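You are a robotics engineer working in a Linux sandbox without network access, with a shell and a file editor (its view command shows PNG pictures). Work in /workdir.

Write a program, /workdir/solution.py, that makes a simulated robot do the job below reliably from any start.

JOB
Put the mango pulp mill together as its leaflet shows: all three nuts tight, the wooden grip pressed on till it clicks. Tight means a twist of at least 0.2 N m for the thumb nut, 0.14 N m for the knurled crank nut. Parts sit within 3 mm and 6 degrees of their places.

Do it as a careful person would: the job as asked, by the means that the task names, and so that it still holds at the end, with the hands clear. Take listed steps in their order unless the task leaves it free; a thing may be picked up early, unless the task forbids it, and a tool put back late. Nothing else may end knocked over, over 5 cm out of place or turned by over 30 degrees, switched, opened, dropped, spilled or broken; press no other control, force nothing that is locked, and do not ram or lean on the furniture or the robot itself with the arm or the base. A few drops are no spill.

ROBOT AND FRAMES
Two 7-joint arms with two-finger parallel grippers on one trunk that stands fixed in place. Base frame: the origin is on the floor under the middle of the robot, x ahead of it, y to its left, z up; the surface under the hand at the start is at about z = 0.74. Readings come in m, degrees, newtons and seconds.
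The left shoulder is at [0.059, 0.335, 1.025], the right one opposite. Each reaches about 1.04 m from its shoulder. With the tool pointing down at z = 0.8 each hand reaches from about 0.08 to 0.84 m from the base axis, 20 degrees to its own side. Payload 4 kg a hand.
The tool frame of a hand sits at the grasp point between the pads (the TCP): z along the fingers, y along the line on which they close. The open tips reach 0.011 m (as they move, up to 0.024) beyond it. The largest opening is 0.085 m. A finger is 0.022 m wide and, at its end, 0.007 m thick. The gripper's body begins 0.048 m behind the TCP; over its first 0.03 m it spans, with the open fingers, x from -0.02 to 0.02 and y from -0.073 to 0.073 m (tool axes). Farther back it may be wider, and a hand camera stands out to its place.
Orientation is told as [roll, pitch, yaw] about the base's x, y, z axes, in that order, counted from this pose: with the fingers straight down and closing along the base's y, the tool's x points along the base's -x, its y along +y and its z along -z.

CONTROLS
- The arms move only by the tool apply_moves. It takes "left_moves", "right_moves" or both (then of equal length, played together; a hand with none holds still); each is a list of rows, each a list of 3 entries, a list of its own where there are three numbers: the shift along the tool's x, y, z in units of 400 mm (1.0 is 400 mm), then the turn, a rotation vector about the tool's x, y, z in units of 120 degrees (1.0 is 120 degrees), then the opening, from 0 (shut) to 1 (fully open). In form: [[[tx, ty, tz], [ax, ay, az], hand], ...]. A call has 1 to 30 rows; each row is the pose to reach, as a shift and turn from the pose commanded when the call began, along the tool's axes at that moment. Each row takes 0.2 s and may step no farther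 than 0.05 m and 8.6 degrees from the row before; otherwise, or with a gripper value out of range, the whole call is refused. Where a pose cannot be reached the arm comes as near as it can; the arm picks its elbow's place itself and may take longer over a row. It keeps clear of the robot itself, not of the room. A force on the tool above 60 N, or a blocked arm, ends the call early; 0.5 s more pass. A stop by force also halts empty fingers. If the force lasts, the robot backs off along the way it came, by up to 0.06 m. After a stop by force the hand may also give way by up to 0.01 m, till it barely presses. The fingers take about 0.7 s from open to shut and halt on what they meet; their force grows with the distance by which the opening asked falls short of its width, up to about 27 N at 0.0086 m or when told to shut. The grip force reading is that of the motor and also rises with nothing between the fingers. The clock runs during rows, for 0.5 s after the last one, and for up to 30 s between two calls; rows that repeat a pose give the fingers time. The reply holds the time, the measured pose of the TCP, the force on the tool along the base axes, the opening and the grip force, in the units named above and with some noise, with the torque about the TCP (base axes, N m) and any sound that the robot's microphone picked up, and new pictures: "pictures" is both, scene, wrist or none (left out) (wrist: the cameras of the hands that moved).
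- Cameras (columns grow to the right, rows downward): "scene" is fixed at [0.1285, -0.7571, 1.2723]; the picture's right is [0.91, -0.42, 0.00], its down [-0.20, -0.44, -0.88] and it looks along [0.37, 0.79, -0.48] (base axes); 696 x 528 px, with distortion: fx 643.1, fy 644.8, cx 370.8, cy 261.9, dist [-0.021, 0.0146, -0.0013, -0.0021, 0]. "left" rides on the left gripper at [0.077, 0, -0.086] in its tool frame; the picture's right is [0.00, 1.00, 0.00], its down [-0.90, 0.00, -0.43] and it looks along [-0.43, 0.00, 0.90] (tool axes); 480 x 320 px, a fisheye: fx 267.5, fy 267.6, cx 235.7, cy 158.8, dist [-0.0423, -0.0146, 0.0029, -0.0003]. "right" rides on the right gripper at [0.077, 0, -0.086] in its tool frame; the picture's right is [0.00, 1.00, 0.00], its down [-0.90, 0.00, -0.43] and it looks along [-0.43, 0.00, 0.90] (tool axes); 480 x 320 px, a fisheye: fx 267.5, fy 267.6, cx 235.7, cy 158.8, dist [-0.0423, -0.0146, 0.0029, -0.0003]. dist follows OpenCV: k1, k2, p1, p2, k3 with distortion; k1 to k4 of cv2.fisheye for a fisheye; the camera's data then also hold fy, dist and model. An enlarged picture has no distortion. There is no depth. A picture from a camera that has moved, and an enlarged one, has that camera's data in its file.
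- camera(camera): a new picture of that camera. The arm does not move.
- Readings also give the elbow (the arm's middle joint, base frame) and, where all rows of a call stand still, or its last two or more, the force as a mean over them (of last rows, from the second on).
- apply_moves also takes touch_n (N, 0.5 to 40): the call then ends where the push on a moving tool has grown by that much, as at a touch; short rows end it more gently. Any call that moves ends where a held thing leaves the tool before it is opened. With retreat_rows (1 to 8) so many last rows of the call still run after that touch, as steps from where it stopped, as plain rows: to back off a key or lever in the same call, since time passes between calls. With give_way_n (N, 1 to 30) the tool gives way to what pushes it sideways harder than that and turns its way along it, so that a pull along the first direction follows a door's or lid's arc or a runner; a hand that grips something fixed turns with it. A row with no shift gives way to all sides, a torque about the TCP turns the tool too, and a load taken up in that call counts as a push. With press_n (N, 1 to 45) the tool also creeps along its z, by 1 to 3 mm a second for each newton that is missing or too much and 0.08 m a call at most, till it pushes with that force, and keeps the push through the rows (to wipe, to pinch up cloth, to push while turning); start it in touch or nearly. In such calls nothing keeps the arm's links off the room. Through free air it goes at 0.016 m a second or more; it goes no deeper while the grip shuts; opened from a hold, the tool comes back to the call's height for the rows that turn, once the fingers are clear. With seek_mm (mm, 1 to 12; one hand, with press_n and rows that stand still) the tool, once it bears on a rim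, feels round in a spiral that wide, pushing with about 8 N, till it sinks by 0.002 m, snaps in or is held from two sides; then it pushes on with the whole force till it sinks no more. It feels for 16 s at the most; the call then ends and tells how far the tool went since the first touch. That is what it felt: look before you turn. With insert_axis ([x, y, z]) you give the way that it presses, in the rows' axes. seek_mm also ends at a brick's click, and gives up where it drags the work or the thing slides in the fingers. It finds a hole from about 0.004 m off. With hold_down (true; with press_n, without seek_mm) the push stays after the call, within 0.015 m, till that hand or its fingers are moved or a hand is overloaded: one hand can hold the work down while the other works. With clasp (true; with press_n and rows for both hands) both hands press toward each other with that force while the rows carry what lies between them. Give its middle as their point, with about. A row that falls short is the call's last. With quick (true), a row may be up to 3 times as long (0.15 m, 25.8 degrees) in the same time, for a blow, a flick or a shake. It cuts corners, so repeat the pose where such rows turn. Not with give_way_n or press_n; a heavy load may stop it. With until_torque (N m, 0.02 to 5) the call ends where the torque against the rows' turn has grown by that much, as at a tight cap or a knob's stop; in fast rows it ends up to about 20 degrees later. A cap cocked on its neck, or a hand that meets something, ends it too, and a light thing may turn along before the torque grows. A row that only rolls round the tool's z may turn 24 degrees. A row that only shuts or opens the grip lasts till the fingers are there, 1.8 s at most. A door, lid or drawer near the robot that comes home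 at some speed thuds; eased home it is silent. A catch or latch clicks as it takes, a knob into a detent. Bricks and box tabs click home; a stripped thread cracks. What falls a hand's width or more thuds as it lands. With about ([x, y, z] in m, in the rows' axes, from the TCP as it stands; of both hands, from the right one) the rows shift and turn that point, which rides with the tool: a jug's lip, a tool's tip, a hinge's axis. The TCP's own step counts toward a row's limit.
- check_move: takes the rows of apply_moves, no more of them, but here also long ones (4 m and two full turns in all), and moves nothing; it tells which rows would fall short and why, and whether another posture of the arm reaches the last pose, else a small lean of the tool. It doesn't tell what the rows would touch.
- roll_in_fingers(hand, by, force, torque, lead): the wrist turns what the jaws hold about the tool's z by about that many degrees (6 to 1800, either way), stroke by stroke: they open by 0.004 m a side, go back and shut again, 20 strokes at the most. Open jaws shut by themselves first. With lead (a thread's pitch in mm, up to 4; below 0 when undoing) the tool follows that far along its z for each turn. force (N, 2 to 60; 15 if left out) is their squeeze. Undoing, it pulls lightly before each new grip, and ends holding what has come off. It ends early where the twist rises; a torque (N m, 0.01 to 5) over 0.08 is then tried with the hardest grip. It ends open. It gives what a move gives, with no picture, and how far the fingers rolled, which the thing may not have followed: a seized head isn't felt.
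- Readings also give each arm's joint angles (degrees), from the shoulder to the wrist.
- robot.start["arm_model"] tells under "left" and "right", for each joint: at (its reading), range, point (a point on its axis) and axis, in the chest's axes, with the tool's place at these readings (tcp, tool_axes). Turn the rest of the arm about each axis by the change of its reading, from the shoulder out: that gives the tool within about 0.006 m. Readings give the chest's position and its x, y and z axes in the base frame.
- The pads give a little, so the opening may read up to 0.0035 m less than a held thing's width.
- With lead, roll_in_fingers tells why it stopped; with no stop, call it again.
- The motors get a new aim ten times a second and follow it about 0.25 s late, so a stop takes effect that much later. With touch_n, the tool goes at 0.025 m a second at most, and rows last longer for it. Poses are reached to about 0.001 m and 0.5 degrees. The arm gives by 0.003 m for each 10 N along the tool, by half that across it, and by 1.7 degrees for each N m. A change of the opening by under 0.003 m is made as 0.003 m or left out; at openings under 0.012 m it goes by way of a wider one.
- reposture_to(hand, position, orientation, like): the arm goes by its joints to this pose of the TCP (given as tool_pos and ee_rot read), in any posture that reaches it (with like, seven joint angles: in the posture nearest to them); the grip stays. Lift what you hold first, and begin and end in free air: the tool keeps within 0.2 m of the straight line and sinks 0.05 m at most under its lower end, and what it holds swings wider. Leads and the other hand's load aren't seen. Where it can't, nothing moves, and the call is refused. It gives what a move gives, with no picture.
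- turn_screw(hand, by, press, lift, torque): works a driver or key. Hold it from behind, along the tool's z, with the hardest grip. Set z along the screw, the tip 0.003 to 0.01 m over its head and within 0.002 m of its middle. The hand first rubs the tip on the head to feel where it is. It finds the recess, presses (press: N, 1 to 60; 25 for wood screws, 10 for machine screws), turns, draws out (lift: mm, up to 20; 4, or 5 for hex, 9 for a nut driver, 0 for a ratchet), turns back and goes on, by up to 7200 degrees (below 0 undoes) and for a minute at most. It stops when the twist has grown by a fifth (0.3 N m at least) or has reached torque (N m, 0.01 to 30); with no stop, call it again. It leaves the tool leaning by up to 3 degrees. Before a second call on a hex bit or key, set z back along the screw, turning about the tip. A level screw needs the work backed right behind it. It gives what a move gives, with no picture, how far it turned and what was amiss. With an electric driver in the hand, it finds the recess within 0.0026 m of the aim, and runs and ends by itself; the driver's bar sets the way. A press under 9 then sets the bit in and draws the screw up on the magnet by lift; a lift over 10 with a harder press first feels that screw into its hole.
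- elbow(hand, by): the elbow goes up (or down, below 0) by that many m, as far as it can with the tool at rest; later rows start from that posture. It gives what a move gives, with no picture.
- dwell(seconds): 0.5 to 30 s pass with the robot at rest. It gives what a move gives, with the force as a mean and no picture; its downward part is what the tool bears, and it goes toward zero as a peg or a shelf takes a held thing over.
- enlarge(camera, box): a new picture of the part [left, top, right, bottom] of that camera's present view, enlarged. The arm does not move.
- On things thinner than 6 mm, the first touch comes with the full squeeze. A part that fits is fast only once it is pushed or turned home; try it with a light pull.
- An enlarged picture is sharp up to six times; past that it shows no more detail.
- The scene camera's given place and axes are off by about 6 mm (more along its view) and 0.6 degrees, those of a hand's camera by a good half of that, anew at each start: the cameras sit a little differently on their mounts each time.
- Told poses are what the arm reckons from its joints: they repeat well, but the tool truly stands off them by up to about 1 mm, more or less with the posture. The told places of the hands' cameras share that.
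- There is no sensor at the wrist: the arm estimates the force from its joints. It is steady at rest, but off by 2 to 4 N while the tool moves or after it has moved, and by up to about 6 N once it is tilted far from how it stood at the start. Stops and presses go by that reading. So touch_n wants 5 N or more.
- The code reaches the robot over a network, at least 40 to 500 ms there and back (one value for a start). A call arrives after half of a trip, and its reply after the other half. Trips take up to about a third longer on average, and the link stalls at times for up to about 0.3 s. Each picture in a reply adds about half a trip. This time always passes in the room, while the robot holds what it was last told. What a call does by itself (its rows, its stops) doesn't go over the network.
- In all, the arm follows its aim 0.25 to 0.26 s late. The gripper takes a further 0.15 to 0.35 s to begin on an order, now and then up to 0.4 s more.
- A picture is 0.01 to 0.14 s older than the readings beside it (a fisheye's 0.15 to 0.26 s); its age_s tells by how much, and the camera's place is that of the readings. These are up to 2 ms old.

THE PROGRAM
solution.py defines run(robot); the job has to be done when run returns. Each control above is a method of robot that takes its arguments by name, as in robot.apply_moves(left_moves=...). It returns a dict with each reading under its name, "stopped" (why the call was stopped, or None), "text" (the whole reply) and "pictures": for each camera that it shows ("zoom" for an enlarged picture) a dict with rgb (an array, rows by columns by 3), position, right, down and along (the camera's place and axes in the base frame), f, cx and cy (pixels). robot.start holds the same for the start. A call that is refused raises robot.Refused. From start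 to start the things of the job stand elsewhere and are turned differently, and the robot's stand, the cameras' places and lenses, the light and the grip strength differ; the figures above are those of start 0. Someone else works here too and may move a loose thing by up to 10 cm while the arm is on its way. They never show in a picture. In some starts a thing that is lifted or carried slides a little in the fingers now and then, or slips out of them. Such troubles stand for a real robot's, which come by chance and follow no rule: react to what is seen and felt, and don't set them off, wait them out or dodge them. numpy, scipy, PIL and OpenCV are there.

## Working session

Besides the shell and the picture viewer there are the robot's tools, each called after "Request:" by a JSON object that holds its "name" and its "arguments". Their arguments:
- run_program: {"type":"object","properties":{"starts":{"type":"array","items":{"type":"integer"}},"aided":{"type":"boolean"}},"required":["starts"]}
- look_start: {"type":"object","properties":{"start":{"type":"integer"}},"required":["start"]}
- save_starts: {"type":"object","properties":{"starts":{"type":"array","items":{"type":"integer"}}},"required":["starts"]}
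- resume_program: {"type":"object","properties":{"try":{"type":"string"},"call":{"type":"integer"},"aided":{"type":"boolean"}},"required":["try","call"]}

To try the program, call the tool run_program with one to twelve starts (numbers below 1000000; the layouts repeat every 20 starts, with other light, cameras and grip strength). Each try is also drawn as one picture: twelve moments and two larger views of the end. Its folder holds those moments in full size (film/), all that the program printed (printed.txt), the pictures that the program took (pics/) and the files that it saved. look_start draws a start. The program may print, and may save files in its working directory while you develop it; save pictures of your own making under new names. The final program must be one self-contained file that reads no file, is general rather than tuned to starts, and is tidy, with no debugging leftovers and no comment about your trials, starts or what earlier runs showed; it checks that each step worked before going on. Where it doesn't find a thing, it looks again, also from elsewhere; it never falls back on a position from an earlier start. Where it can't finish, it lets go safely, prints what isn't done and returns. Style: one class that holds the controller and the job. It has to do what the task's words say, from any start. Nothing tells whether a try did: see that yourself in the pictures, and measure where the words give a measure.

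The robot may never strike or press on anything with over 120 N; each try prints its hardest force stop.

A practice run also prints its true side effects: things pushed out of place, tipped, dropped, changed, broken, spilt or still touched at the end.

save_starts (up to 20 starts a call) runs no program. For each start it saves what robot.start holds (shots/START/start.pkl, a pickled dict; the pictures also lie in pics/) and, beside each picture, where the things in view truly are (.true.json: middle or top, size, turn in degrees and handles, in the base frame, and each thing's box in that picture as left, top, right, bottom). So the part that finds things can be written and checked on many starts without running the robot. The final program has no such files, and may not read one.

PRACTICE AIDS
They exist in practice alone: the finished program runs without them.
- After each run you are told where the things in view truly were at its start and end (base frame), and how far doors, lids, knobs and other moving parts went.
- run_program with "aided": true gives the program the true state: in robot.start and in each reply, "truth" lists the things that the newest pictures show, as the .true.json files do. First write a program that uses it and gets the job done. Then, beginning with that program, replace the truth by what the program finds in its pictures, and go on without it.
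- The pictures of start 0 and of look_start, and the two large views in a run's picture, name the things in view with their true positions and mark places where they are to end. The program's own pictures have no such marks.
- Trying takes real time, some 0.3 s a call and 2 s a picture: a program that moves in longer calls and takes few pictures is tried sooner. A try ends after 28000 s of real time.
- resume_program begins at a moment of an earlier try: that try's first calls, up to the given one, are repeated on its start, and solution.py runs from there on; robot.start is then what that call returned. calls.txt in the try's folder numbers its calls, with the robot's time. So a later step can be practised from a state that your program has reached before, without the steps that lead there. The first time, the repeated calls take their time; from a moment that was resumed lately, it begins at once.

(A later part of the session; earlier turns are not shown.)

```bash
cd /workdir; sed -n 1,430p src/d_job.py
```

```text
class Failed(Exception):
    """A step did not work."""


class Lost(Failed):
    """A step lost its part or was stopped on the way, and can be begun again."""


OPEN = 85.0
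LOOKOUT = 1070.0
SHOULDERS = {hand: np.array([59.0, 335.0 * side, 1025.0]) for hand, side in SIDE.items()}
SIDE_ROOM = {LEFT: 490.0, RIGHT: 570.0}  # how far out from the stand an elbow may swing; there is a wall on the left
TORQUES = {THUMB_NUT: (0.3, 0.23), CRANK_NUT: (0.25, 0.18)}  # N m: the one asked for, and the least that will do
FORK = 85.0  # where the crank points while the left hand holds it from the side


def seat_at(z, x=0.0, yaw=0.0):
    return Pose.upright((x, 0, z), yaw)


class MillJob:
    """The controller and the job."""

    def __init__(self, robot):
        self.robot = robot
        self.reading = robot.start
        self.lens = {hand: robot.start['pictures'][hand] for hand in SIDE}
        self.mount = {hand: self.tool(hand).inv() @ camera_pose(self.lens[hand]) for hand in SIDE}
        self.opening = {hand: OPEN for hand in SIDE}
        self.held = {hand: None for hand in SIDE}  # a part and its pose in the tool's frame
        self.taken_at = {}                         # the tool's and the part's pose at each hand's last pick
        self.stand = None
        self.first_place = np.array([450.0, 0.0, TABLE])  # where the stand was first seen, in front of the leaflet
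        self.lettering = 0.0                       # above 0 if the stand's lettering lies on its -y side
        self.mounted = []                          # parts and their poses in the stand's frame
        self.loose = []                            # parts and where they were last seen
        self.homes = {}                            # where each kind of part last stood upright
        self.fallen = set()                        # parts that may lie any way up
        self.lag = 0.0                             # how far the crank stands anticlockwise of its blade
        self.clicked = False

    # ---- Moving ----

    def call(self, control, **arguments):
        reply = getattr(self.robot, control)(**arguments)
        if 'left_tool_pos' in reply:
            self.reading = reply
            self.clicked |= any(sound in str(reply.get('heard')) for sound in ('snap', 'click'))
        return reply

    def tool(self, hand):
        roll, pitch, yaw = self.reading[hand + '_ee_rot']
        return Pose.tool(np.array(self.reading[hand + '_tool_pos']) * 1000, yaw, pitch, roll)

    def width(self, hand):
        return self.reading[hand + '_opening'] * 1000

    def turn_to(self, hand, goal):
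        """The tool's yaw, pitch and roll, and their changes up to goal by the way round that the wrist can go."""
        now, then = (Rotation.from_matrix(pose.R @ FINGERS_DOWN).as_euler('xyz', degrees=True)[::-1]
                     for pose in (self.tool(hand), goal))
        turn = wrap(then - now)
        if abs(turn[0]) > 5:
            wound, middle = SIDE[hand] * (150 - self.reading[hand + '_joint angles'][6]), SIDE[hand] * 145
            turn[0] = middle + wrap(then[0] - middle) - wound - wrap(now[0] - wound)
        return now, turn

    def play(self, hand, poses, **options):
        """One call of apply_moves that takes the tool through poses."""
        back = self.tool(hand).inv()
        rows = [[(step.p / 400).tolist(), (Rotation.from_matrix(step.R).as_rotvec(degrees=True) / 120).tolist(),
                 float(np.clip(self.opening[hand] / OPEN, 0, 1))] for step in (back @ pose for pose in poses)]
        reply = self.call('apply_moves', **{hand + '_moves': rows}, pictures='none', **options)
        if self.held[hand]:
            part = self.held[hand][0]
            if reply['stopped'] and not options:
                self.call('dwell', seconds=0.8)
            if self.width(hand) < part.width - 3:
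                self.held[hand] = None
                self.fallen.add(part)
                raise Lost(f'the {part.name} slipped out of the hand')
        if reply['stopped'] and not options:
            raise Lost(f'the {hand} hand was stopped: {reply["stopped"]}')
        return reply

    def move(self, hand, goal, stride=45.0, rest=0, **options):
        """Moves the tool straight to goal, by stride mm a row at the most, and rests there for some rows.

        Tells whether a touch ended the move.
        """
        while True:
            start = self.tool(hand)
            angles, turn = self.turn_to(hand, goal)
            need = max(np.linalg.norm(goal.p - start.p) / stride, np.abs(turn).sum() / 8.0, 1e-3)
            share = min(1.0, 25 / need)
            speeds = np.ones(int(np.ceil(need * share - 1e-6)))
            if stride > 5 and need > 0.3:
                speeds = np.r_[0.3, 0.7, speeds[2:], 0.7, 0.3]
            shares = np.r_[np.cumsum(speeds) / speeds.sum(), np.ones(rest if share == 1 else 0)] * share
            poses = [Pose.tool(start.p + s * (goal.p - start.p), *(angles + s * turn)) for s in shares]
            if self.play(hand, poses, **options)['stopped']:
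                return True
            miss = poses[-1].inv() @ self.tool(hand)
            if np.linalg.norm(miss.p) > 45 or Rotation.from_matrix(miss.R).magnitude() > np.radians(25):
                raise Failed(f'the {hand} arm cannot reach its goal')
            if share == 1:
                return False

    def settle(self, hand, goal, within=0.5):
        """Moves to goal and corrects for the joints' friction till the tool is this near."""
        for _ in range(5):
            miss = goal.p - self.tool(hand).p
            turn = Rotation.from_matrix(goal.R @ self.tool(hand).R.T).as_rotvec(degrees=True)
            if np.linalg.norm(miss[:2]) < within and abs(miss[2]) < 1.2 and np.abs(turn).max() < within + 0.1:
                return
            self.move(hand, goal.shifted(-0.35 * miss * (np.linalg.norm(miss) < 1.5)), stride=15, rest=2)
        if np.linalg.norm(goal.p - self.tool(hand).p) > 4:
            raise Failed(f'the {hand} arm cannot reach its goal')

    def ease_down(self, hand, goal, within):
        """Comes down to goal, the last stretch by touch, and tells whether the way was free."""
        self.move(hand, goal.shifted(min(13, self.tool(hand).p[2] - goal.p[2]) * UP), stride=20)
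        if self.move(hand, goal, stride=4.5, touch_n=9):
            return False
        self.settle(hand, goal, within)
        return True

    def set_opening(self, hand, opening):
        self.opening[hand] = opening
        self.play(hand, [self.tool(hand)] * 2)

    def let_go(self, hand, gap):
        self.held[hand] = None
        self.set_opening(hand, min(OPEN, self.width(hand) + gap))

    def rise(self, hand, by):
        self.move(hand, self.tool(hand).shifted(by * UP), stride=25, rest=2)

    def spare(self, hand, y):
        """How far y lies within the room that the arm has on its own side."""
        return SIDE_ROOM[hand] - SIDE[hand] * (y - self.first_place[1])

    def glide(self, hand, goal, rest=0):
        """Moves through free air, in stretches too short to swing the elbow out of its room, and raises it there."""
        for most in range(10, 0, -1):
            if self.spare(hand, self.reading[hand + '_elbow'][1] * 1000) < 0:
                self.call('elbow', hand=hand, by=0.2)
            here = self.tool(hand)
            way, (angles, turn) = goal.p - here.p, self.turn_to(hand, goal)
            swing = max(0, SIDE[hand] * way[1]) + 0.3 * np.linalg.norm(way) + 3 * np.abs(turn).sum()
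            stretches = min(most, 1 + swing // (60 + max(0, self.spare(hand, self.reading[hand + '_elbow'][1] * 1000))))
            self.move(hand, Pose.tool(here.p + way / stretches, *(angles + turn / stretches)), rest=rest * (stretches == 1))
            if stretches == 1:
                return

    def travel(self, hand, goal):
        """Rises till the hand and its load clear the mill, crosses over and comes down to goal."""
        here = self.tool(hand)
        top = max([STUD_TOP] + [pose.p[2] + part.height for part, pose in self.mounted])
        load = here.p[2] - self.held[hand][0].lowest(here @ self.held[hand][1]) if self.held[hand] else 0
        height = TABLE + top + 18 + max(25, load)
        if here.p[2] < height - 5:
            self.glide(hand, Pose([*here.p[:2], height], here.R))
        if height > goal.p[2] + 5:
            self.glide(hand, Pose([*goal.p[:2], height], goal.R))
        self.glide(hand, goal, rest=3)

    def lookout(self, hand, x=400.0, out=290.0):
        """Takes the hand high over a place that lies this far out from the stand toward its own side."""
        place = [x, self.first_place[1] + SIDE[hand] * out, LOOKOUT]
        self.travel(hand, Pose.tool(place, SIDE[hand] * 15, np.clip((470 - x) / 7, 0, 20)))

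    def sweep(self, hand, centre, angle, **options):
        """Swings the tool about the vertical through centre."""
        turns = np.linspace(0, angle, int(min(26, abs(angle) / 1.5)) + 2)[1:]
        self.play(hand, [self.tool(hand).spun(turn, centre) for turn in (*turns, angle, angle)], **options)

    # ---- Seeing ----

    def snap(self, hand, centre, half):
        """An enlarged picture about a direction of the hand's camera; both are tangents of angles."""
        lens = self.lens[hand]
        ends = np.array([centre - np.array([half, 0]), centre + np.array([half, 0])])
        radius = np.linalg.norm(ends, axis=1, keepdims=True) + 1e-9
        angle = np.arctan(radius)
        bent = angle * (1 + sum(k * angle ** (2 * i + 2) for i, k in enumerate(lens['dist'])))
        (left, top), (right, bottom) = ends / radius * bent * lens['f'] + [lens['cx'], lens['cy']]
        rows, columns = lens['rgb'].shape[:2]
        row = np.clip((top + bottom) / 2, 12, rows - 12)
        frame = [np.clip(left, 0, columns - 40), row - 12, np.clip(right, 40, columns), row + 12]
        return self.call('enlarge', camera=hand, box=[int(round(v)) for v in frame])['pictures']['zoom']

    def view(self, hand, centre=(0, -0.05), half=0.75):
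        tool = self.tool(hand)
        return View(self.snap(hand, np.array(centre), half), tool @ self.mount[hand], tool, self.width(hand))

    def look_at(self, hand, solids, pose, margin):
        """A view that takes in these solids with a margin."""
        camera = self.tool(hand) @ self.mount[hand]
        rays = camera.inv()(skin_of([(solids, pose)]))
        depth = np.maximum(rays[:, 2:], 30)
        low = np.clip(((rays[:, :2] - margin) / depth).min(0), [-1.0, -0.9], 0.7)
        high = np.clip(((rays[:, :2] + margin) / depth).max(0), -0.7, [1.0, 0.9])
        return self.view(hand, (low + high) / 2, np.clip((high - low).max() / 2, 0.15, 0.85))

    def calibrate(self, hand):
        """Finds how the hand's camera sits on its mount, by how the open gripper shows in it."""
        for place in ((400, 290), (460, 290), (340, 290), (400, 180)):
            self.lookout(hand, *place)
            fit = fit_mount(self.snap(hand, np.array([0, 0.4]), 0.6), self.mount[hand], self.width(hand))
            if fit.support > 0.8:
                self.mount[hand] = fit.pose
                return
        raise Failed(f'the {hand} camera could not be calibrated')

    def bodies(self, hand=None, without=None):
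        """The stand and what is mounted on it, and for a hand also what it holds and the other hand."""
        found = [(STAND, self.stand)] + [(part, self.stand @ pose) for part, pose in self.mounted]
        if hand and self.held[hand]:
            found.append((self.held[hand][0], self.tool(hand) @ self.held[hand][1]))
        hands = [(gripper_solids(self.width(other)), self.tool(other)) for other in SIDE if hand and other != hand]
        return [(part.solids, pose) for part, pose in found if part is not without] + hands

    def placed(self, wanted):
        return self.stand @ next(pose for part, pose in self.mounted if part is wanted)

    def locate(self, hand, solids, pose, span, spread, others, turn=0):
        """Looks for solids within span and turn of pose, and fits them."""
        view = self.look_at(hand, solids, pose, span + 4)
        pose = slide_search(view, solids, pose, span, others, turns=np.arange(-turn, turn + 0.1, 2))
        return fit_edges([view], solids, pose, spread, others)

    def inspect(self, hand, part, pose, span):
        """The fit of a loose part that is within span of pose, or None."""
        fallen, others = part in self.fallen, self.bodies()
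        view = self.look_at(hand, part.solids, pose, span + 4 + fallen * part.height / 2)
        fit = (fit_fallen if fallen else fit_standing)(view, part, pose, span, others)
        rivals = [kind for kind in LOOK_ALIKE if part in LOOK_ALIKE and kind is not part]
        standing = Pose([*fit.pose(part.middle)[:2], TRAY])
        if fit.support < max([0.53] + [fit_standing(view, kind, standing, span, others).support for kind in rivals]):
            return None
        rise = min(np.array([part.rest, TRAY, TABLE]) - part.lowest(fit.pose), key=abs)
        if abs(rise) < 8:
            fit.pose = fit.pose.shifted(view.along_sight(fit.pose(part.middle * 2), rise))
        if fit.pose.tilt < 1:
            fit.pose = fit_edges([view], part.solids, fit.pose, [2, 2, 0, 0, 0, 2 * bool(part.period)], others).pose
        return fit

    def by_leaflet(self, point):
        """Whether a point lies back by the leaflet, whose pictures look like parts."""
        x, y, _ = point - self.first_place
        return x > 110 + 0.4 * abs(y)

    def search(self, view, part, count, match):
        """Looks closer at the likely places in a wide view, and notes up to count parts of one kind."""
        fits = []
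        for guess in spot(view, part, self.bodies() + [(other.solids, at) for other, at in self.loose], match):
            if sum(fit.support > 0.65 for fit in fits) < count and not self.by_leaflet(guess.p):
                fit = self.inspect(part.hand, part, guess, 9 if match is match_outline else min(14 + part.radius / 4, 28))
                if fit and all(np.linalg.norm(fit.pose.p - other.pose.p) > 15 for other in fits):
                    fits.append(fit)
        self.loose += [(part, fit.pose) for fit in sorted(fits, key=lambda fit: -fit.support)[:count]]

    def is_found(self, wanted):
        return any(part is wanted for part, _ in self.loose)

    def survey(self, wanted):
        """Finds the hand's loose parts, from one lookout after another till the wanted one is among them."""
        hand = wanted.hand
        self.loose = [(part, pose) for part, pose in self.loose if part.hand != hand]
        needed = [part for part in PARTS[len(self.mounted):] if part.hand == hand]
        x = float(np.clip(self.stand.p[0] - 30, 390, 580))
        places = ((x, 275), (x + 60, 220), (x - 90, 275), (x, 380), (x, 120), (x, 255), (380, 0), (540, 40), (320, 380))
        for count, place in enumerate(places):
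            self.lookout(hand, *place)
            view = self.view(hand)
            for part in dict.fromkeys(needed):
                missing = needed.count(part) - sum(other is part for other, _ in self.loose)
                if missing:
                    self.search(view, part, missing, match_outline)
            if wanted in self.fallen and not self.is_found(wanted):
                self.search(view, wanted, 1, match_blot)
            if self.is_found(wanted):
                return
            if count == 1:
                self.fallen.add(wanted)
        raise Failed(f'the {wanted.name} was not found')

    def match_stand(self, hand, pose, span):
        """Fits the stand near pose and takes that as its place if the picture bears it out."""
        before, self.stand = self.stand, pose
        view = self.look_at(hand, STAND.solids, pose, span + 4)
        others = self.bodies(hand, without=STAND)
        pose = slide_search(view, STAND.solids, pose, span, others, turns=np.arange(-4, 5, 2) if span > 5 else [0])
        fit = fit_edges([view], STAND.solids, pose, [3, 3, 0, 0, 0, 2], others)
        self.stand = fit.pose if fit.support > 0.5 else before
        if fit.support > 0.5 and not self.mounted:
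            self.lettering += lettering(view, self.stand, self.bodies(hand))
        return fit.support > 0.5

    def find_stand(self, hand):
        for place in ((430, 60), (560, 100), (340, 40), (480, -30), (480, 200)):
            self.lookout(hand, *place)
            for guess in spot(self.view(hand), STAND):
                yaw = self.stand.yaw + wrap(guess.yaw - self.stand.yaw, 180) if self.stand else guess.yaw
                if self.match_stand(hand, Pose.upright(guess.p, yaw), 16) and self.match_stand(hand, self.stand, 3):
                    return
        raise Failed('the stand was not found')

    def stand_stayed(self, hand):
        """Looks at the stand again, finds it anew if it has been moved, and tells whether it had stayed."""
        if self.match_stand(hand, self.stand, 4):
            return True
        self.find_stand(hand)
        return False

    def see_held(self, hand):
        """Fits the held part, and tells whether it still sits in the fingers much as it was taken."""
        part, held = self.held[hand]
        tool, spin = self.tool(hand), 2 * bool(part.period)
        pose, pivot = tool @ held, held.inv()([0, 0, 15])
        view = self.look_at(hand, part.solids, pose, 14)
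        firm = fit_edges([view], part.solids, pose, [1.5, 1.5, 0.1, 0.3, 0.3, spin], pivot=pivot)
        slid = max((fit_edges([view], part.solids, start, [3, 3, 4, 5, 5, spin], pivot=pivot, reaches=(5, 3, 1.6, 1.0, 0.6, 0.4))
                    for start in (pose, slide_search(view, part.solids, pose, 14, ways=tool.R.T[2:]))),
                   key=lambda fit: fit.support)
        best = slid if slid.support > firm.support + 0.1 else firm
        if best.support < 0.4:
            return False
        self.held[hand] = (part, tool.inv() @ best.pose)
        taken_with, taken_from = self.taken_at[hand]
        change = self.held[hand][1] @ taken_from.inv() @ taken_with
        return np.linalg.norm(change([0, 0, 15]) - [0, 0, 15]) < 5.5 and change.tilt < 8

    # ---- Handling ----

    def obstacles(self, part):
        """Points on what stands about the part: the mill, the other parts, the bridge's rests and the leaflet."""
        bodies = self.bodies() + [(other.solids, pose) for other, pose in self.loose]
        if BRIDGE in self.homes and part is not BRIDGE:
            bodies.append((BRIDGE.solids, self.homes[BRIDGE].shifted(-BRIDGE.height * UP)))
        leaflet = [(140 + 0.3 * z, y, z) for y in range(-280, 281, 14) for z in range(0, 270, 14)]
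        return np.vstack([skin_of(bodies), self.first_place + leaflet])

    def room(self, hand, tool, opening, points):
        """The hand's least margin at this pose, up to 12: to points, to the tray, to the side and to the ends of its reach."""
        wrist, lean = tool([0, 0, -310]), 180 - tool.tilt
        reach = np.linalg.norm(wrist - SHOULDERS[hand])
        return min(12, clearance(tool, opening, points), tool(corners(CAMERA_AND_WRIST))[:, 2].min() - TRAY - 6,
                   (reach - 240 - lean) / 2, (735 - reach - lean) / 2, (self.spare(hand, wrist[1]) + 30) / 2)

    def choose_grasp(self, part, pose, shunned):
        """The tool's yaw and pitch for a pick that leaves it room; it leans toward the top of a toppled part."""
        hand, bearing, points = part.hand, part.bearing(pose), self.obstacles(part)
        yaws = [SIDE[hand] * yaw for yaw in (35, 60, 85, 110, 135, 160, 185, 15, 210, 235, 260)]
        if bearing is not None:
            yaws = sorted([bearing, bearing + 180], key=lambda yaw: abs(wrap(yaw - SIDE[hand] * 110)))
        yaws = [yaw for yaw in yaws if all(abs(wrap(yaw - bad)) > 30 for bad in shunned)] or yaws

        def room(choice):
            return self.room(hand, part.grasp(pose, *choice), part.width + 20, points)

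        if pose.tilt < TOPPLED:
            choices = [(yaw, pitch) for yaw in yaws for pitch in (0, 4, -4, 8, -8, 12, -12)]
            return max(choices, key=lambda choice: room(choice) - abs(choice[1]) / 2)
        leans = np.arange(0, min(50, pose.tilt - 35), 5)
        choices = [(yaw, lean if yaw == bearing else -lean) for yaw in yaws for lean in leans]
        return max(choices, key=lambda choice: 20 * min(5, room(choice)) + abs(choice[1]) + 20 * (choice[1] <= 0))

    def pinch(self, part, grasp, way_in):
        """Goes in along the fingers, shuts them, and tells whether they hold the part."""
        hand = part.hand
        self.settle(hand, grasp.nudged([0, 0, -way_in, 0, 0, 0]), 1.5)
        if self.move(hand, grasp, stride=4.5, touch_n=9) and np.linalg.norm(self.tool(hand).p - grasp.p) > 3:
            return False
        self.settle(hand, grasp, 1.0)
        self.set_opening(hand, 0)
        if abs(self.width(hand) - part.width) < 3:
            return True
        self.set_opening(hand, min(OPEN, part.width + 20))
        return False

    def take(self, part):
        """Picks the part up from wherever it is now, after standing it up if it has toppled."""
        hand, shunned = part.hand, []
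        for _ in range(10):
            if not self.is_found(part):
                self.survey(part)
            seen = self.loose.pop([other for other, _ in self.loose].index(part))[1]
            yaw, pitch = self.choose_grasp(part, seen, shunned)
            way_in = part.height - part.pinch[2] + 5 if seen.tilt < TOPPLED else 34
            self.opening[hand] = min(OPEN, part.width + 20)
            self.travel(hand, part.grasp(seen, yaw, pitch).nudged([0, 0, -way_in - 15, 0, 0, 0]))
            fit = self.inspect(hand, part, seen, 7)
            if fit is None:
                continue
            if (seen.inv() @ fit.pose).tilt > 20:
                self.loose.insert(0, (part, fit.pose))
                continue
            if fit.pose.tilt < 1:
                self.homes[part] = fit.pose
            grasp = part.grasp(fit.pose, yaw, pitch)
            if not self.pinch(part, grasp, way_in):
                shunned.append(yaw)
                continue
            self.taken_at[hand] = (self.tool(hand), fit.pose)
            held = self.tool(hand).inv() @ fit.pose
            self.held[hand] = (part, held.shifted([0, (grasp.inv() @ fit.pose).p[1] - held.p[1], 0]))
            if fit.pose.tilt < TOPPLED:
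                return
            self.set_down(hand, self.righting(hand))
        raise Failed(f'the {part.name} could not be picked up')

    def righting(self, hand):
        """The tool's pose that stands the held part where it came from, as near to upright as there is room for."""
        part, held = self.held[hand]
        home, points = self.homes.get(part, self.taken_at[hand][1]), self.obstacles(part)

        def standing(yaw, pitch):
            turned = Pose.tool((0, 0, 0), yaw, pitch) @ held
            tool = part.laid(turned, np.r_[home.p[:2], TRAY]) @ held.inv()
            return tool.shifted(max(0, TRAY - lowest_tip(tool, part.width + 12)) * UP)

        def room(tool):
            return self.room(hand, tool, part.width + 12, points)

        for pitch in sorted(range(-45, 76, 4), key=lambda pitch: (Pose.tool((0, 0, 0), 0, pitch) @ held).tilt):
            tool = max((standing(SIDE[hand] * yaw, pitch) for yaw in range(0, 300, 15)), key=room)
```

```bash
cd /workdir; sed -n 430,840p src/d_job.py
```

```text
            tool = max((standing(SIDE[hand] * yaw, pitch) for yaw in range(0, 300, 15)), key=room)
            if room(tool) > 5:
                return tool
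        return self.taken_at[hand][0]

    def set_down(self, hand, goal):
        """Sets what the hand holds down by touch, with the tool at goal, and lets go."""
        self.travel(hand, goal.shifted(18 * UP))
        self.move(hand, goal.shifted(-12 * UP), stride=2, touch_n=7)
        self.let_go(hand, 12)
        self.move(hand, self.tool(hand).nudged([0, 0, -25, 0, 0, 0]), stride=8)

    def tool_for(self, hand, target, yaw):
        """The tool's pose that brings the held part to target, as near to this yaw as the part's symmetry allows."""
        part, held = self.held[hand]
        spare = wrap(yaw - (target @ held.inv()).yaw)
        return target.nudged([0, 0, 0, 0, 0, spare - (wrap(spare, part.period) if part.period else 0)]) @ held.inv()

    def lower(self, hand, goal, slack):
        """Lowers the held part till it touches, and tells whether it got within slack of goal's height."""
        for feel in (False, False, True):
            if feel:
                self.play(hand, [self.tool(hand)] * 3, press_n=8, seek_mm=3)
                goal = Pose([*self.tool(hand).p[:2], goal.p[2]], goal.R)
            self.move(hand, goal.shifted(-9 * UP), stride=1.3, touch_n=7)
            if self.tool(hand).p[2] < goal.p[2] + slack:
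                return True
        return False

    def put(self, part, seat, yaw, hover, lead_in, slack=2.3, aim=None, aside=0.0):
        """Takes the part and sets it in its seat, still holding it.

        It is seen from hover above the seat, or aside of that, and lowered by touch from lead_in above it.
        aim looks at what the part goes on, and gives the true target for the expected one.
        """
        hand, regrips, misses = part.hand, 0, 0
        for _ in range(9):
            if not self.held[hand]:
                self.take(part)
            goal = self.tool_for(hand, self.stand @ seat, yaw)
            self.travel(hand, goal.shifted(hover * UP).nudged([0, aside, 0, 0, 0, 0]))
            if not self.stand_stayed(hand):
                continue
            if (not self.see_held(hand) or misses == 2) and regrips < 3:
                regrips, misses = regrips + 1, 0
                self.set_down(hand, self.taken_at[hand][0])
                self.loose.insert(0, (part, self.taken_at[hand][1]))
                continue
            target = aim(self.stand @ seat) if aim else self.stand @ seat
            goal = self.tool_for(hand, target, yaw)
            if np.linalg.norm((goal.p - self.tool(hand).p)[:2]) > 3:
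                self.move(hand, goal.shifted(hover * UP), stride=25)
            if self.ease_down(hand, goal.shifted((lead_in + 2.5) * UP), 0.5 if hand == RIGHT else 1.0):
                if self.lower(hand, goal, slack):
                    return
            misses += 1
        raise Failed(f'the {part.name} would not go into its seat')

    def leave(self, part, seat, gap=12.0, rise=60.0):
        """Lets go of the part, draws back and checks, from more sides if need be, that it sits in its seat."""
        hand, spin = part.hand, bool(part.period)
        if self.held[hand]:
            self.let_go(hand, gap)
        self.rise(hand, rise)
        for turn in (0, 50, 50):
            if turn:
                here = self.tool(hand)
                self.travel(hand, Pose.tool([*here.p[:2], max(here.p[2], TABLE + 250)], here.yaw + SIDE[hand] * turn))
                self.stand_stayed(hand)
            fit = self.locate(hand, part.solids, self.stand @ seat, 4, [3, 3, 1.5, 3, 3, 5 * spin], self.bodies(), 8 * spin)
            miss = (self.stand @ seat).inv() @ fit.pose
            if fit.support > 0.45 and np.linalg.norm(miss.p) < 4 and miss.tilt < 6:
                self.mounted.append((part, Pose(seat.p, (self.stand.inv() @ fit.pose).R)))
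                return
        self.fallen.add(part)
        self.loose.insert(0, (part, fit.pose))
        raise Lost(f'the {part.name} is not in its seat')

    def aim_at_stud(self, target):
        """The target of a nut, from the end of the stud that it goes on."""
        fit = self.locate(RIGHT, STUD_END, target.shifted(COUNTERBORE * UP), 2.5, [1.5, 1.5, 0, 0, 0, 0], self.bodies(RIGHT))
        return fit.pose.shifted(-COUNTERBORE * UP) if fit.support > 0.6 else target

    def see_paddle(self, yaw=None):
        """The paddle's pose in the hopper, expected near this yaw or as it was put in."""
        pose = Pose.upright(self.stand(PADDLE_SEAT * UP), self.placed(PADDLE).yaw if yaw is None else yaw)
        fit = self.locate(RIGHT, PADDLE.solids, pose, 1, [0.7, 0.7, 0, 1.5, 1.5, 5], self.bodies(RIGHT, without=PADDLE), 12)
        return fit.pose if fit.support > 0.45 else pose

    def see_crank(self, yaw, droop=0.0):
        """The crank's pose on the shaft, expected near this yaw and drooping by about droop."""
        pose = (self.stand @ seat_at(CRANK_SEAT, yaw=yaw - self.stand.yaw)).nudged([0, 0, 0, 0, droop, 0], pivot=(5, 0, 0))
        view, others = self.look_at(RIGHT, CRANK.solids, pose, 14), self.bodies(RIGHT, without=CRANK)
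        turns = [pose.spun(turn, self.stand.p) for turn in np.arange(-14, 15, 2.0)]
        pose = max(turns, key=lambda turned: edge_score(view, CRANK.solids, turned, others))
        return fit_edges([view], CRANK.solids, pose, [1, 1, 0.2 + droop / 10, 2, 1 + droop / 2, 4], others,
                         reaches=(4, 2.5, 1.6, 1.0, 0.6, 0.4) if droop else (1.6, 1.0, 0.6, 0.4))

    def screw(self, part, axis, bottom, run):
        """Turns the nut between the fingers down its stud, by about run mm to the height bottom, and tightens it.

        A nut can stick for a moment before it is tight, so the twist has to stop the wrist three times running.
        """
        torque, least = TORQUES[part]
        to_go, stops = 360.0 * run, 0
        for _ in range(14):
            self.settle(RIGHT, part.grasp(Pose([*axis[:2], TABLE + bottom + max(0, to_go / 360)]), self.tool(RIGHT).yaw), 0.7)
            overdue = to_go < -740
            reply = self.call('roll_in_fingers', hand=RIGHT, lead=1.0, torque=least if overdue else torque,
                              by=1100.0 if overdue else float(np.clip(to_go + 740, 180, 1100)))
            self.opening[RIGHT] = self.width(RIGHT)
            to_go -= reply.get('fingers rolled', 0.0)
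            why = str(reply['stopped'])
            if 'nothing' in why:
                self.fallen.add(part)
                raise Lost(f'the {part.name} came off its stud')
            stops = stops + 1 if ('twist' in why or 'too hard' in why) and to_go < 460 else 0
            if stops == 3:
                return
        raise Failed(f'the {part.name} did not get tight')

    def run_down(self, part, seat, bottom):
        """Lets go of the nut that has been set on its stud at seat, screws it tight and checks where it sits."""
        axis = (self.tool(RIGHT) @ self.held[RIGHT][1]).p
        self.let_go(RIGHT, 8)
        self.screw(part, axis, bottom, seat.p[2] - bottom)
        self.leave(part, seat_at(bottom, seat.p[0]), rise=50)

    def pinch_crank_nut(self, yaw):
        """Comes down over the mounted crank nut and shuts the fingers on it."""
        grasp = CRANK_NUT.grasp(self.stand @ seat_at(CRANK_TOP), yaw)
        self.opening[RIGHT] = 34
        self.travel(RIGHT, grasp.shifted(45 * UP))
        fit = self.locate(RIGHT, CRANK_NUT.solids, self.placed(CRANK_NUT), 3, [2, 2, 0, 0, 0, 0], self.bodies(RIGHT, CRANK_NUT))
        if fit.support > 0.55:
            grasp = Pose([*fit.pose.p[:2], grasp.p[2]], grasp.R)
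        if not self.pinch(CRANK_NUT, grasp, 18):
            raise Lost('the fingers missed the crank nut')

    # ---- The job ----

    def between_posts(self):
        """A yaw of the left tool at which its fingers and camera pass between the posts."""
        return (self.stand.yaw + 35) % 90 + 10

    def overreach(self, shift=0.0):
        """How far the work on the stand lies beyond easy reach, if the stand stood nearer by shift."""
        places = self.stand([(0, 0, 0), (-POST_X, 0, 0), (POST_X, 0, 0)])[:, :2] - (shift, 0)
        return max(np.linalg.norm(place - SHOULDERS[hand][:2]) for place, hand in zip(places, (LEFT, RIGHT, RIGHT))) - 665

    def find_bearings(self):
        self.calibrate(RIGHT)
        self.calibrate(LEFT)
        self.find_stand(LEFT)
        self.first_place = self.stand.p

    def set_up_stand(self):
        """Draws the stand nearer by its ring if the arms could not work on it."""
        for _ in range(4):
            if self.overreach() < 0:
                return
            hand = LEFT if self.stand.p[1] > 20 else RIGHT
            self.lookout(LEFT)
            posts = skin_of([(STAND.solids[3:], self.stand)])
            grasps = [STAND.grasp(self.stand, 90 + turn).nudged([0, 0, 0, 0, 0, 180 * (hand == RIGHT)])
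                      for turn in sorted(range(-90, 91, 10), key=abs)]
            grasp = self.stand.inv() @ max(grasps, key=lambda tool: min(8, clearance(tool, 26, posts)))
            self.opening[hand] = 26
            self.travel(hand, (self.stand @ grasp).shifted(35 * UP))
            if self.stand_stayed(hand):
                self.settle(hand, (self.stand @ grasp).shifted(18 * UP), 1.5)
                if not self.move(hand, self.stand @ grasp, stride=4, touch_n=9):
                    self.set_opening(hand, 0)
                    shift = next(shift for shift in range(10, 400, 5) if self.overreach(shift) < -15)
                    self.move(hand, self.tool(hand).shifted([-shift, 0, 0]), stride=4, touch_n=25)
                    self.set_opening(hand, 26)
            self.lookout(hand)
            self.find_stand(LEFT)
        raise Failed('the stand is out of reach')

    def mount_cup(self):
        self.put(CUP, seat_at(CUP_SEAT), self.between_posts(), hover=110, lead_in=8, slack=5.5)
        self.leave(CUP, seat_at(CUP_SEAT), gap=5, rise=130)

    def mount_hopper(self):
        self.put(HOPPER, seat_at(HOPPER_SEAT), self.between_posts(), hover=50, lead_in=12, slack=3.5)
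        self.leave(HOPPER, seat_at(HOPPER_SEAT), gap=16, rise=90)

    def mount_sieve(self):
        self.put(SIEVE, seat_at(SIEVE_SEAT), self.between_posts(), hover=60, lead_in=10)
        self.leave(SIEVE, seat_at(SIEVE_SEAT), rise=90)

    def mount_paddle(self):
        seat = seat_at(PADDLE_SEAT, yaw=FORK - self.stand.yaw)
        self.put(PADDLE, seat, 75, hover=45, lead_in=15)
        self.leave(PADDLE, seat, gap=16, rise=70)

    def mount_sleeve(self):
        seat = seat_at(PADDLE_SEAT + HUB_TOP)
        self.lookout(LEFT, out=320)
        self.put(SLEEVE, seat, -50, hover=78, lead_in=60,
                 aim=lambda target: Pose([*self.see_paddle()([0, 0, SHOULDER])[:2], target.p[2]]))
        self.leave(SLEEVE, seat, rise=80)

    def mount_bridge(self):
        self.put(BRIDGE, seat_at(POST_TOP), -95, hover=50, lead_in=20, aside=45)
        self.leave(BRIDGE, seat_at(POST_TOP), rise=70)

    def mount_thumb_nut(self, x):
        seat = seat_at(STUD_TOP - COUNTERBORE, x)
        self.put(THUMB_NUT, seat, -60, hover=28, lead_in=COUNTERBORE, aim=self.aim_at_stud)
        self.run_down(THUMB_NUT, seat, BRIDGE_TOP)

    def mount_crank(self):
        """Sets the crank on the shaft's hexagon, over one of the blades."""
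        def over_blade(target):
            paddle = self.see_paddle()
            return Pose.upright([*paddle([0, 0, SHOULDER])[:2], target.p[2]], target.yaw + wrap(paddle.yaw - target.yaw, 120))

        heading = FORK + wrap(self.placed(PADDLE).yaw - FORK, 120)
        self.put(CRANK, seat_at(CRANK_SEAT, yaw=heading - self.stand.yaw), heading, hover=45, lead_in=20, aim=over_blade)
        heading = (self.tool(RIGHT) @ self.held[RIGHT][1]).yaw
        self.let_go(RIGHT, 12)
        self.rise(RIGHT, 50)
        fit = self.see_crank(heading, droop=9)
        if fit.support < 0.45:
            self.fallen.add(CRANK)
            raise Lost('the crank is not on the shaft')
        self.mounted.append((CRANK, self.stand.inv() @ fit.pose))

    def note_crank(self, heading):
        """Notes where the level crank points, and the grip with it once that is on."""
        crank = seat_at(CRANK_SEAT, yaw=heading - self.stand.yaw)
        poses = {CRANK: crank, GRIP: crank @ Pose(PIN_FOOT)}
        self.mounted = [(part, poses.get(part, pose)) for part, pose in self.mounted]

    @contextmanager
    def crank_held(self):
        """Keeps the crank from turning by the left hand's fingers, which stand astride its pin like a fork."""
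        heading = self.placed(CRANK).yaw
        tips = self.stand.p + polar(PIN_X - 6, heading, CRANK_TOP + 13.5)
        fork = Pose.tool(tips, heading + 180, -75).nudged([0, 0, -tip_reach(10), 0, 0, 0])
        out = polar(1, heading)
        raised = Pose([*(fork.p + 110 * out)[:2], 1060], fork.R)
        parked = Pose.tool([460, self.first_place[1] + 310, 1060], heading + 180)
        self.opening[LEFT] = 30
        self.glide(LEFT, parked)
        try:
            self.glide(LEFT, raised)
            self.glide(LEFT, fork.shifted(60 * out))
            self.settle(LEFT, fork.shifted(25 * out), 1.5)
            self.move(LEFT, fork, stride=4, touch_n=8)
            self.set_opening(LEFT, 11)
            yield
        finally:
            self.set_opening(LEFT, 30)
            self.move(LEFT, self.tool(LEFT).shifted(50 * out), stride=15)
            self.glide(LEFT, raised)
            self.glide(LEFT, parked)

    def swing_crank(self, heading):
        """Carries the crank's pin round in the fork."""
        start = self.placed(CRANK).yaw
        turns = np.linspace(0, wrap(heading - start), int(abs(wrap(heading - start)) / 3) + 2)[1:]
        poses = [self.tool(LEFT).shifted(polar(PIN_X, start + turn) - polar(PIN_X, start)) for turn in turns]
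        self.play(LEFT, poses + poses[-1:] * 2)
        self.note_crank(heading)

    def mount_crank_nut(self):
        seat = seat_at(PADDLE_SEAT + SHAFT_TOP - COUNTERBORE)
        self.put(CRANK_NUT, seat, -60, hover=28, lead_in=COUNTERBORE, aim=self.aim_at_stud)
        with self.crank_held():
            self.run_down(CRANK_NUT, seat, CRANK_TOP)
            self.note_crank(self.placed(CRANK).yaw)
            self.centre_crank()

    def see_lag(self):
        """Measures how far the crank in the fork stands from its blade, by another blade, seen from beside the bridge."""
        heading, back = self.placed(CRANK).yaw, FORK - 180
        blade = max(heading + 120, heading - 120, key=lambda blade: abs(wrap(blade - self.stand.yaw, 180)))
        self.travel(RIGHT, Pose.tool(self.stand.p + polar(45, back, 255), back))
        self.match_stand(RIGHT, self.stand, 4)
        crank = self.see_crank(heading)
        self.note_crank(crank.pose.yaw if crank.support > 0.45 else heading)
        side = polar(45, blade + wrap(self.stand.yaw + 90 - blade, 180))
        self.travel(RIGHT, Pose.tool(self.stand.p + side + polar(77, back, 255), back))
        self.lag = wrap(self.placed(CRANK).yaw - self.see_paddle(heading - 3).yaw, 120)

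    def centre_crank(self):
        """Tightening leaves the crank at one end of its play on the hexagon; this brings it back over its blade."""
        tight = True
        for rounds_left in (5, 4, 3, 2, 1, 0):
            with suppress(Lost):
                self.set_opening(RIGHT, 34)
                self.set_opening(LEFT, 0)
                self.see_lag()
                if not rounds_left or (tight and abs(self.lag) < 3.5):
                    break
                tight = False
                self.shift_crank(-self.lag)
                tight = True
        if not tight:
            raise Failed('the crank nut did not get tight again')

    def shift_crank(self, turn):
        """Eases the nut, carries the crank round on the resting paddle with the shut fork, and tightens again."""
        self.pinch_crank_nut(-190)
        axis = self.tool(RIGHT).p
        self.sweep(RIGHT, axis, 110)
        self.move(RIGHT, self.tool(RIGHT).shifted(-1.5 * UP), stride=1, rest=2)
        self.swing_crank(self.placed(CRANK).yaw + turn)
        self.set_opening(LEFT, 11)
        self.sweep(RIGHT, axis, -65)
        self.set_opening(RIGHT, 32)
        self.screw(CRANK_NUT, axis, CRANK_TOP, 0.1)

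    def mount_grip(self):
        """Slides the grip on the pin and presses on its top with the shut fingers till it clicks."""
        def on_pin(target):
            crank = self.see_crank(heading)
            return Pose(crank.pose(PIN_FOOT)) if crank.support > 0.45 else target

        heading = self.placed(CRANK).yaw
        self.clicked = False
        self.put(GRIP, self.stand.inv() @ Pose(self.placed(CRANK)(PIN_FOOT)), heading, hover=46, lead_in=PIN_LENGTH,
                 slack=4.5, aim=on_pin)
        foot = (self.tool(RIGHT) @ self.held[RIGHT][1]).p
        over = Pose.tool(foot + (GRIP.height + tip_reach(0)) * UP, heading)
        self.let_go(RIGHT, 12)
        self.move(RIGHT, over.shifted(8 * UP), stride=15)
        self.set_opening(RIGHT, 0)
        self.move(RIGHT, over.shifted(-9 * UP), stride=1.5, touch_n=7)
        for force in (20, 30, 38, 45, 45):
            if not self.clicked:
                self.play(RIGHT, [self.tool(RIGHT)] * 8, press_n=force)
        self.opening[RIGHT] = 34
        self.rise(RIGHT, 45)
        if not self.clicked:
            raise Failed('the grip did not click')
        self.mounted.append((GRIP, Pose()))
        self.see_grip(foot - self.stand.p)

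    def see_grip(self, expected):
        """Notes where the crank points, by its grip, which is expected in this direction from the shaft."""
        self.note_crank(np.degrees(np.arctan2(expected[1], expected[0])))
        fit = self.locate(RIGHT, GRIP.solids, self.placed(GRIP), 9, [3, 3, 0, 0, 0, 0], self.bodies(without=GRIP))
        if fit.support > 0.45:
            x, y, _ = fit.pose.p - self.stand.p
            self.note_crank(np.degrees(np.arctan2(y, x)))

    def set_crank_along_bridge(self):
        """Turns the finished crank by its nut till it lies along the bridge, as the leaflet shows it from above."""
        goal = self.stand.yaw + 180 * (self.lettering < 0) + self.lag / 2
        for _ in range(5):
            heading = self.placed(CRANK).yaw
            turn = np.clip(wrap(goal - heading), -130, 130)
            if abs(turn) < 2.5:
                return
            self.pinch_crank_nut(-140 - turn / 2 + wrap(heading + 140 + turn / 2, 180))
            self.sweep(RIGHT, self.tool(RIGHT).p, turn)
            self.set_opening(RIGHT, 34)
            self.rise(RIGHT, 55)
            self.see_grip(polar(1, heading + turn))
        raise Failed('the crank does not lie along the bridge')

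    def clear_hands(self):
        """Sets down what a hand still holds, where it was taken, and draws both hands back."""
        for hand in SIDE:
            try:
                if self.held[hand]:
                    self.set_down(hand, self.taken_at[hand][0])
                self.lookout(hand, out=320)
            except (Failed, self.robot.Refused) as trouble:
                print(f'The {hand} hand could not be drawn back: {trouble}.')

    def attempt(self, step):
        """Does a step, and again from its start if it is cut short before its part is mounted."""
        count = len(self.mounted)
        for tries_left in (3, 2, 1, 0):
            try:
                return step()
            except Lost:
                if not tries_left or len(self.mounted) > count:
                    raise

    def steps(self):
        return [('finding the stand', self.find_bearings), ('stand', self.set_up_stand), ('cup', self.mount_cup),
                ('hopper', self.mount_hopper), ('sieve', self.mount_sieve), ('paddle', self.mount_paddle),
                ('sleeve', self.mount_sleeve), ('bridge', self.mount_bridge),
                ('first thumb nut', lambda: self.mount_thumb_nut(-POST_X)),
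                ('second thumb nut', lambda: self.mount_thumb_nut(POST_X)), ('crank', self.mount_crank),
                ('crank nut', self.mount_crank_nut), ('grip', self.mount_grip),
                ('turning the crank along the bridge', self.set_crank_along_bridge)]

    def run(self):
        steps = self.steps()
        try:
            while steps:
                self.attempt(steps[0][1])
                steps.pop(0)
            print('The mill is put together.')
        except (Failed, self.robot.Refused) as trouble:
            print(f'Stopped because {trouble}. Not done: {", ".join(name for name, _ in steps)}.')
        self.clear_hands()


def run(robot):
    MillJob(robot).run()
```

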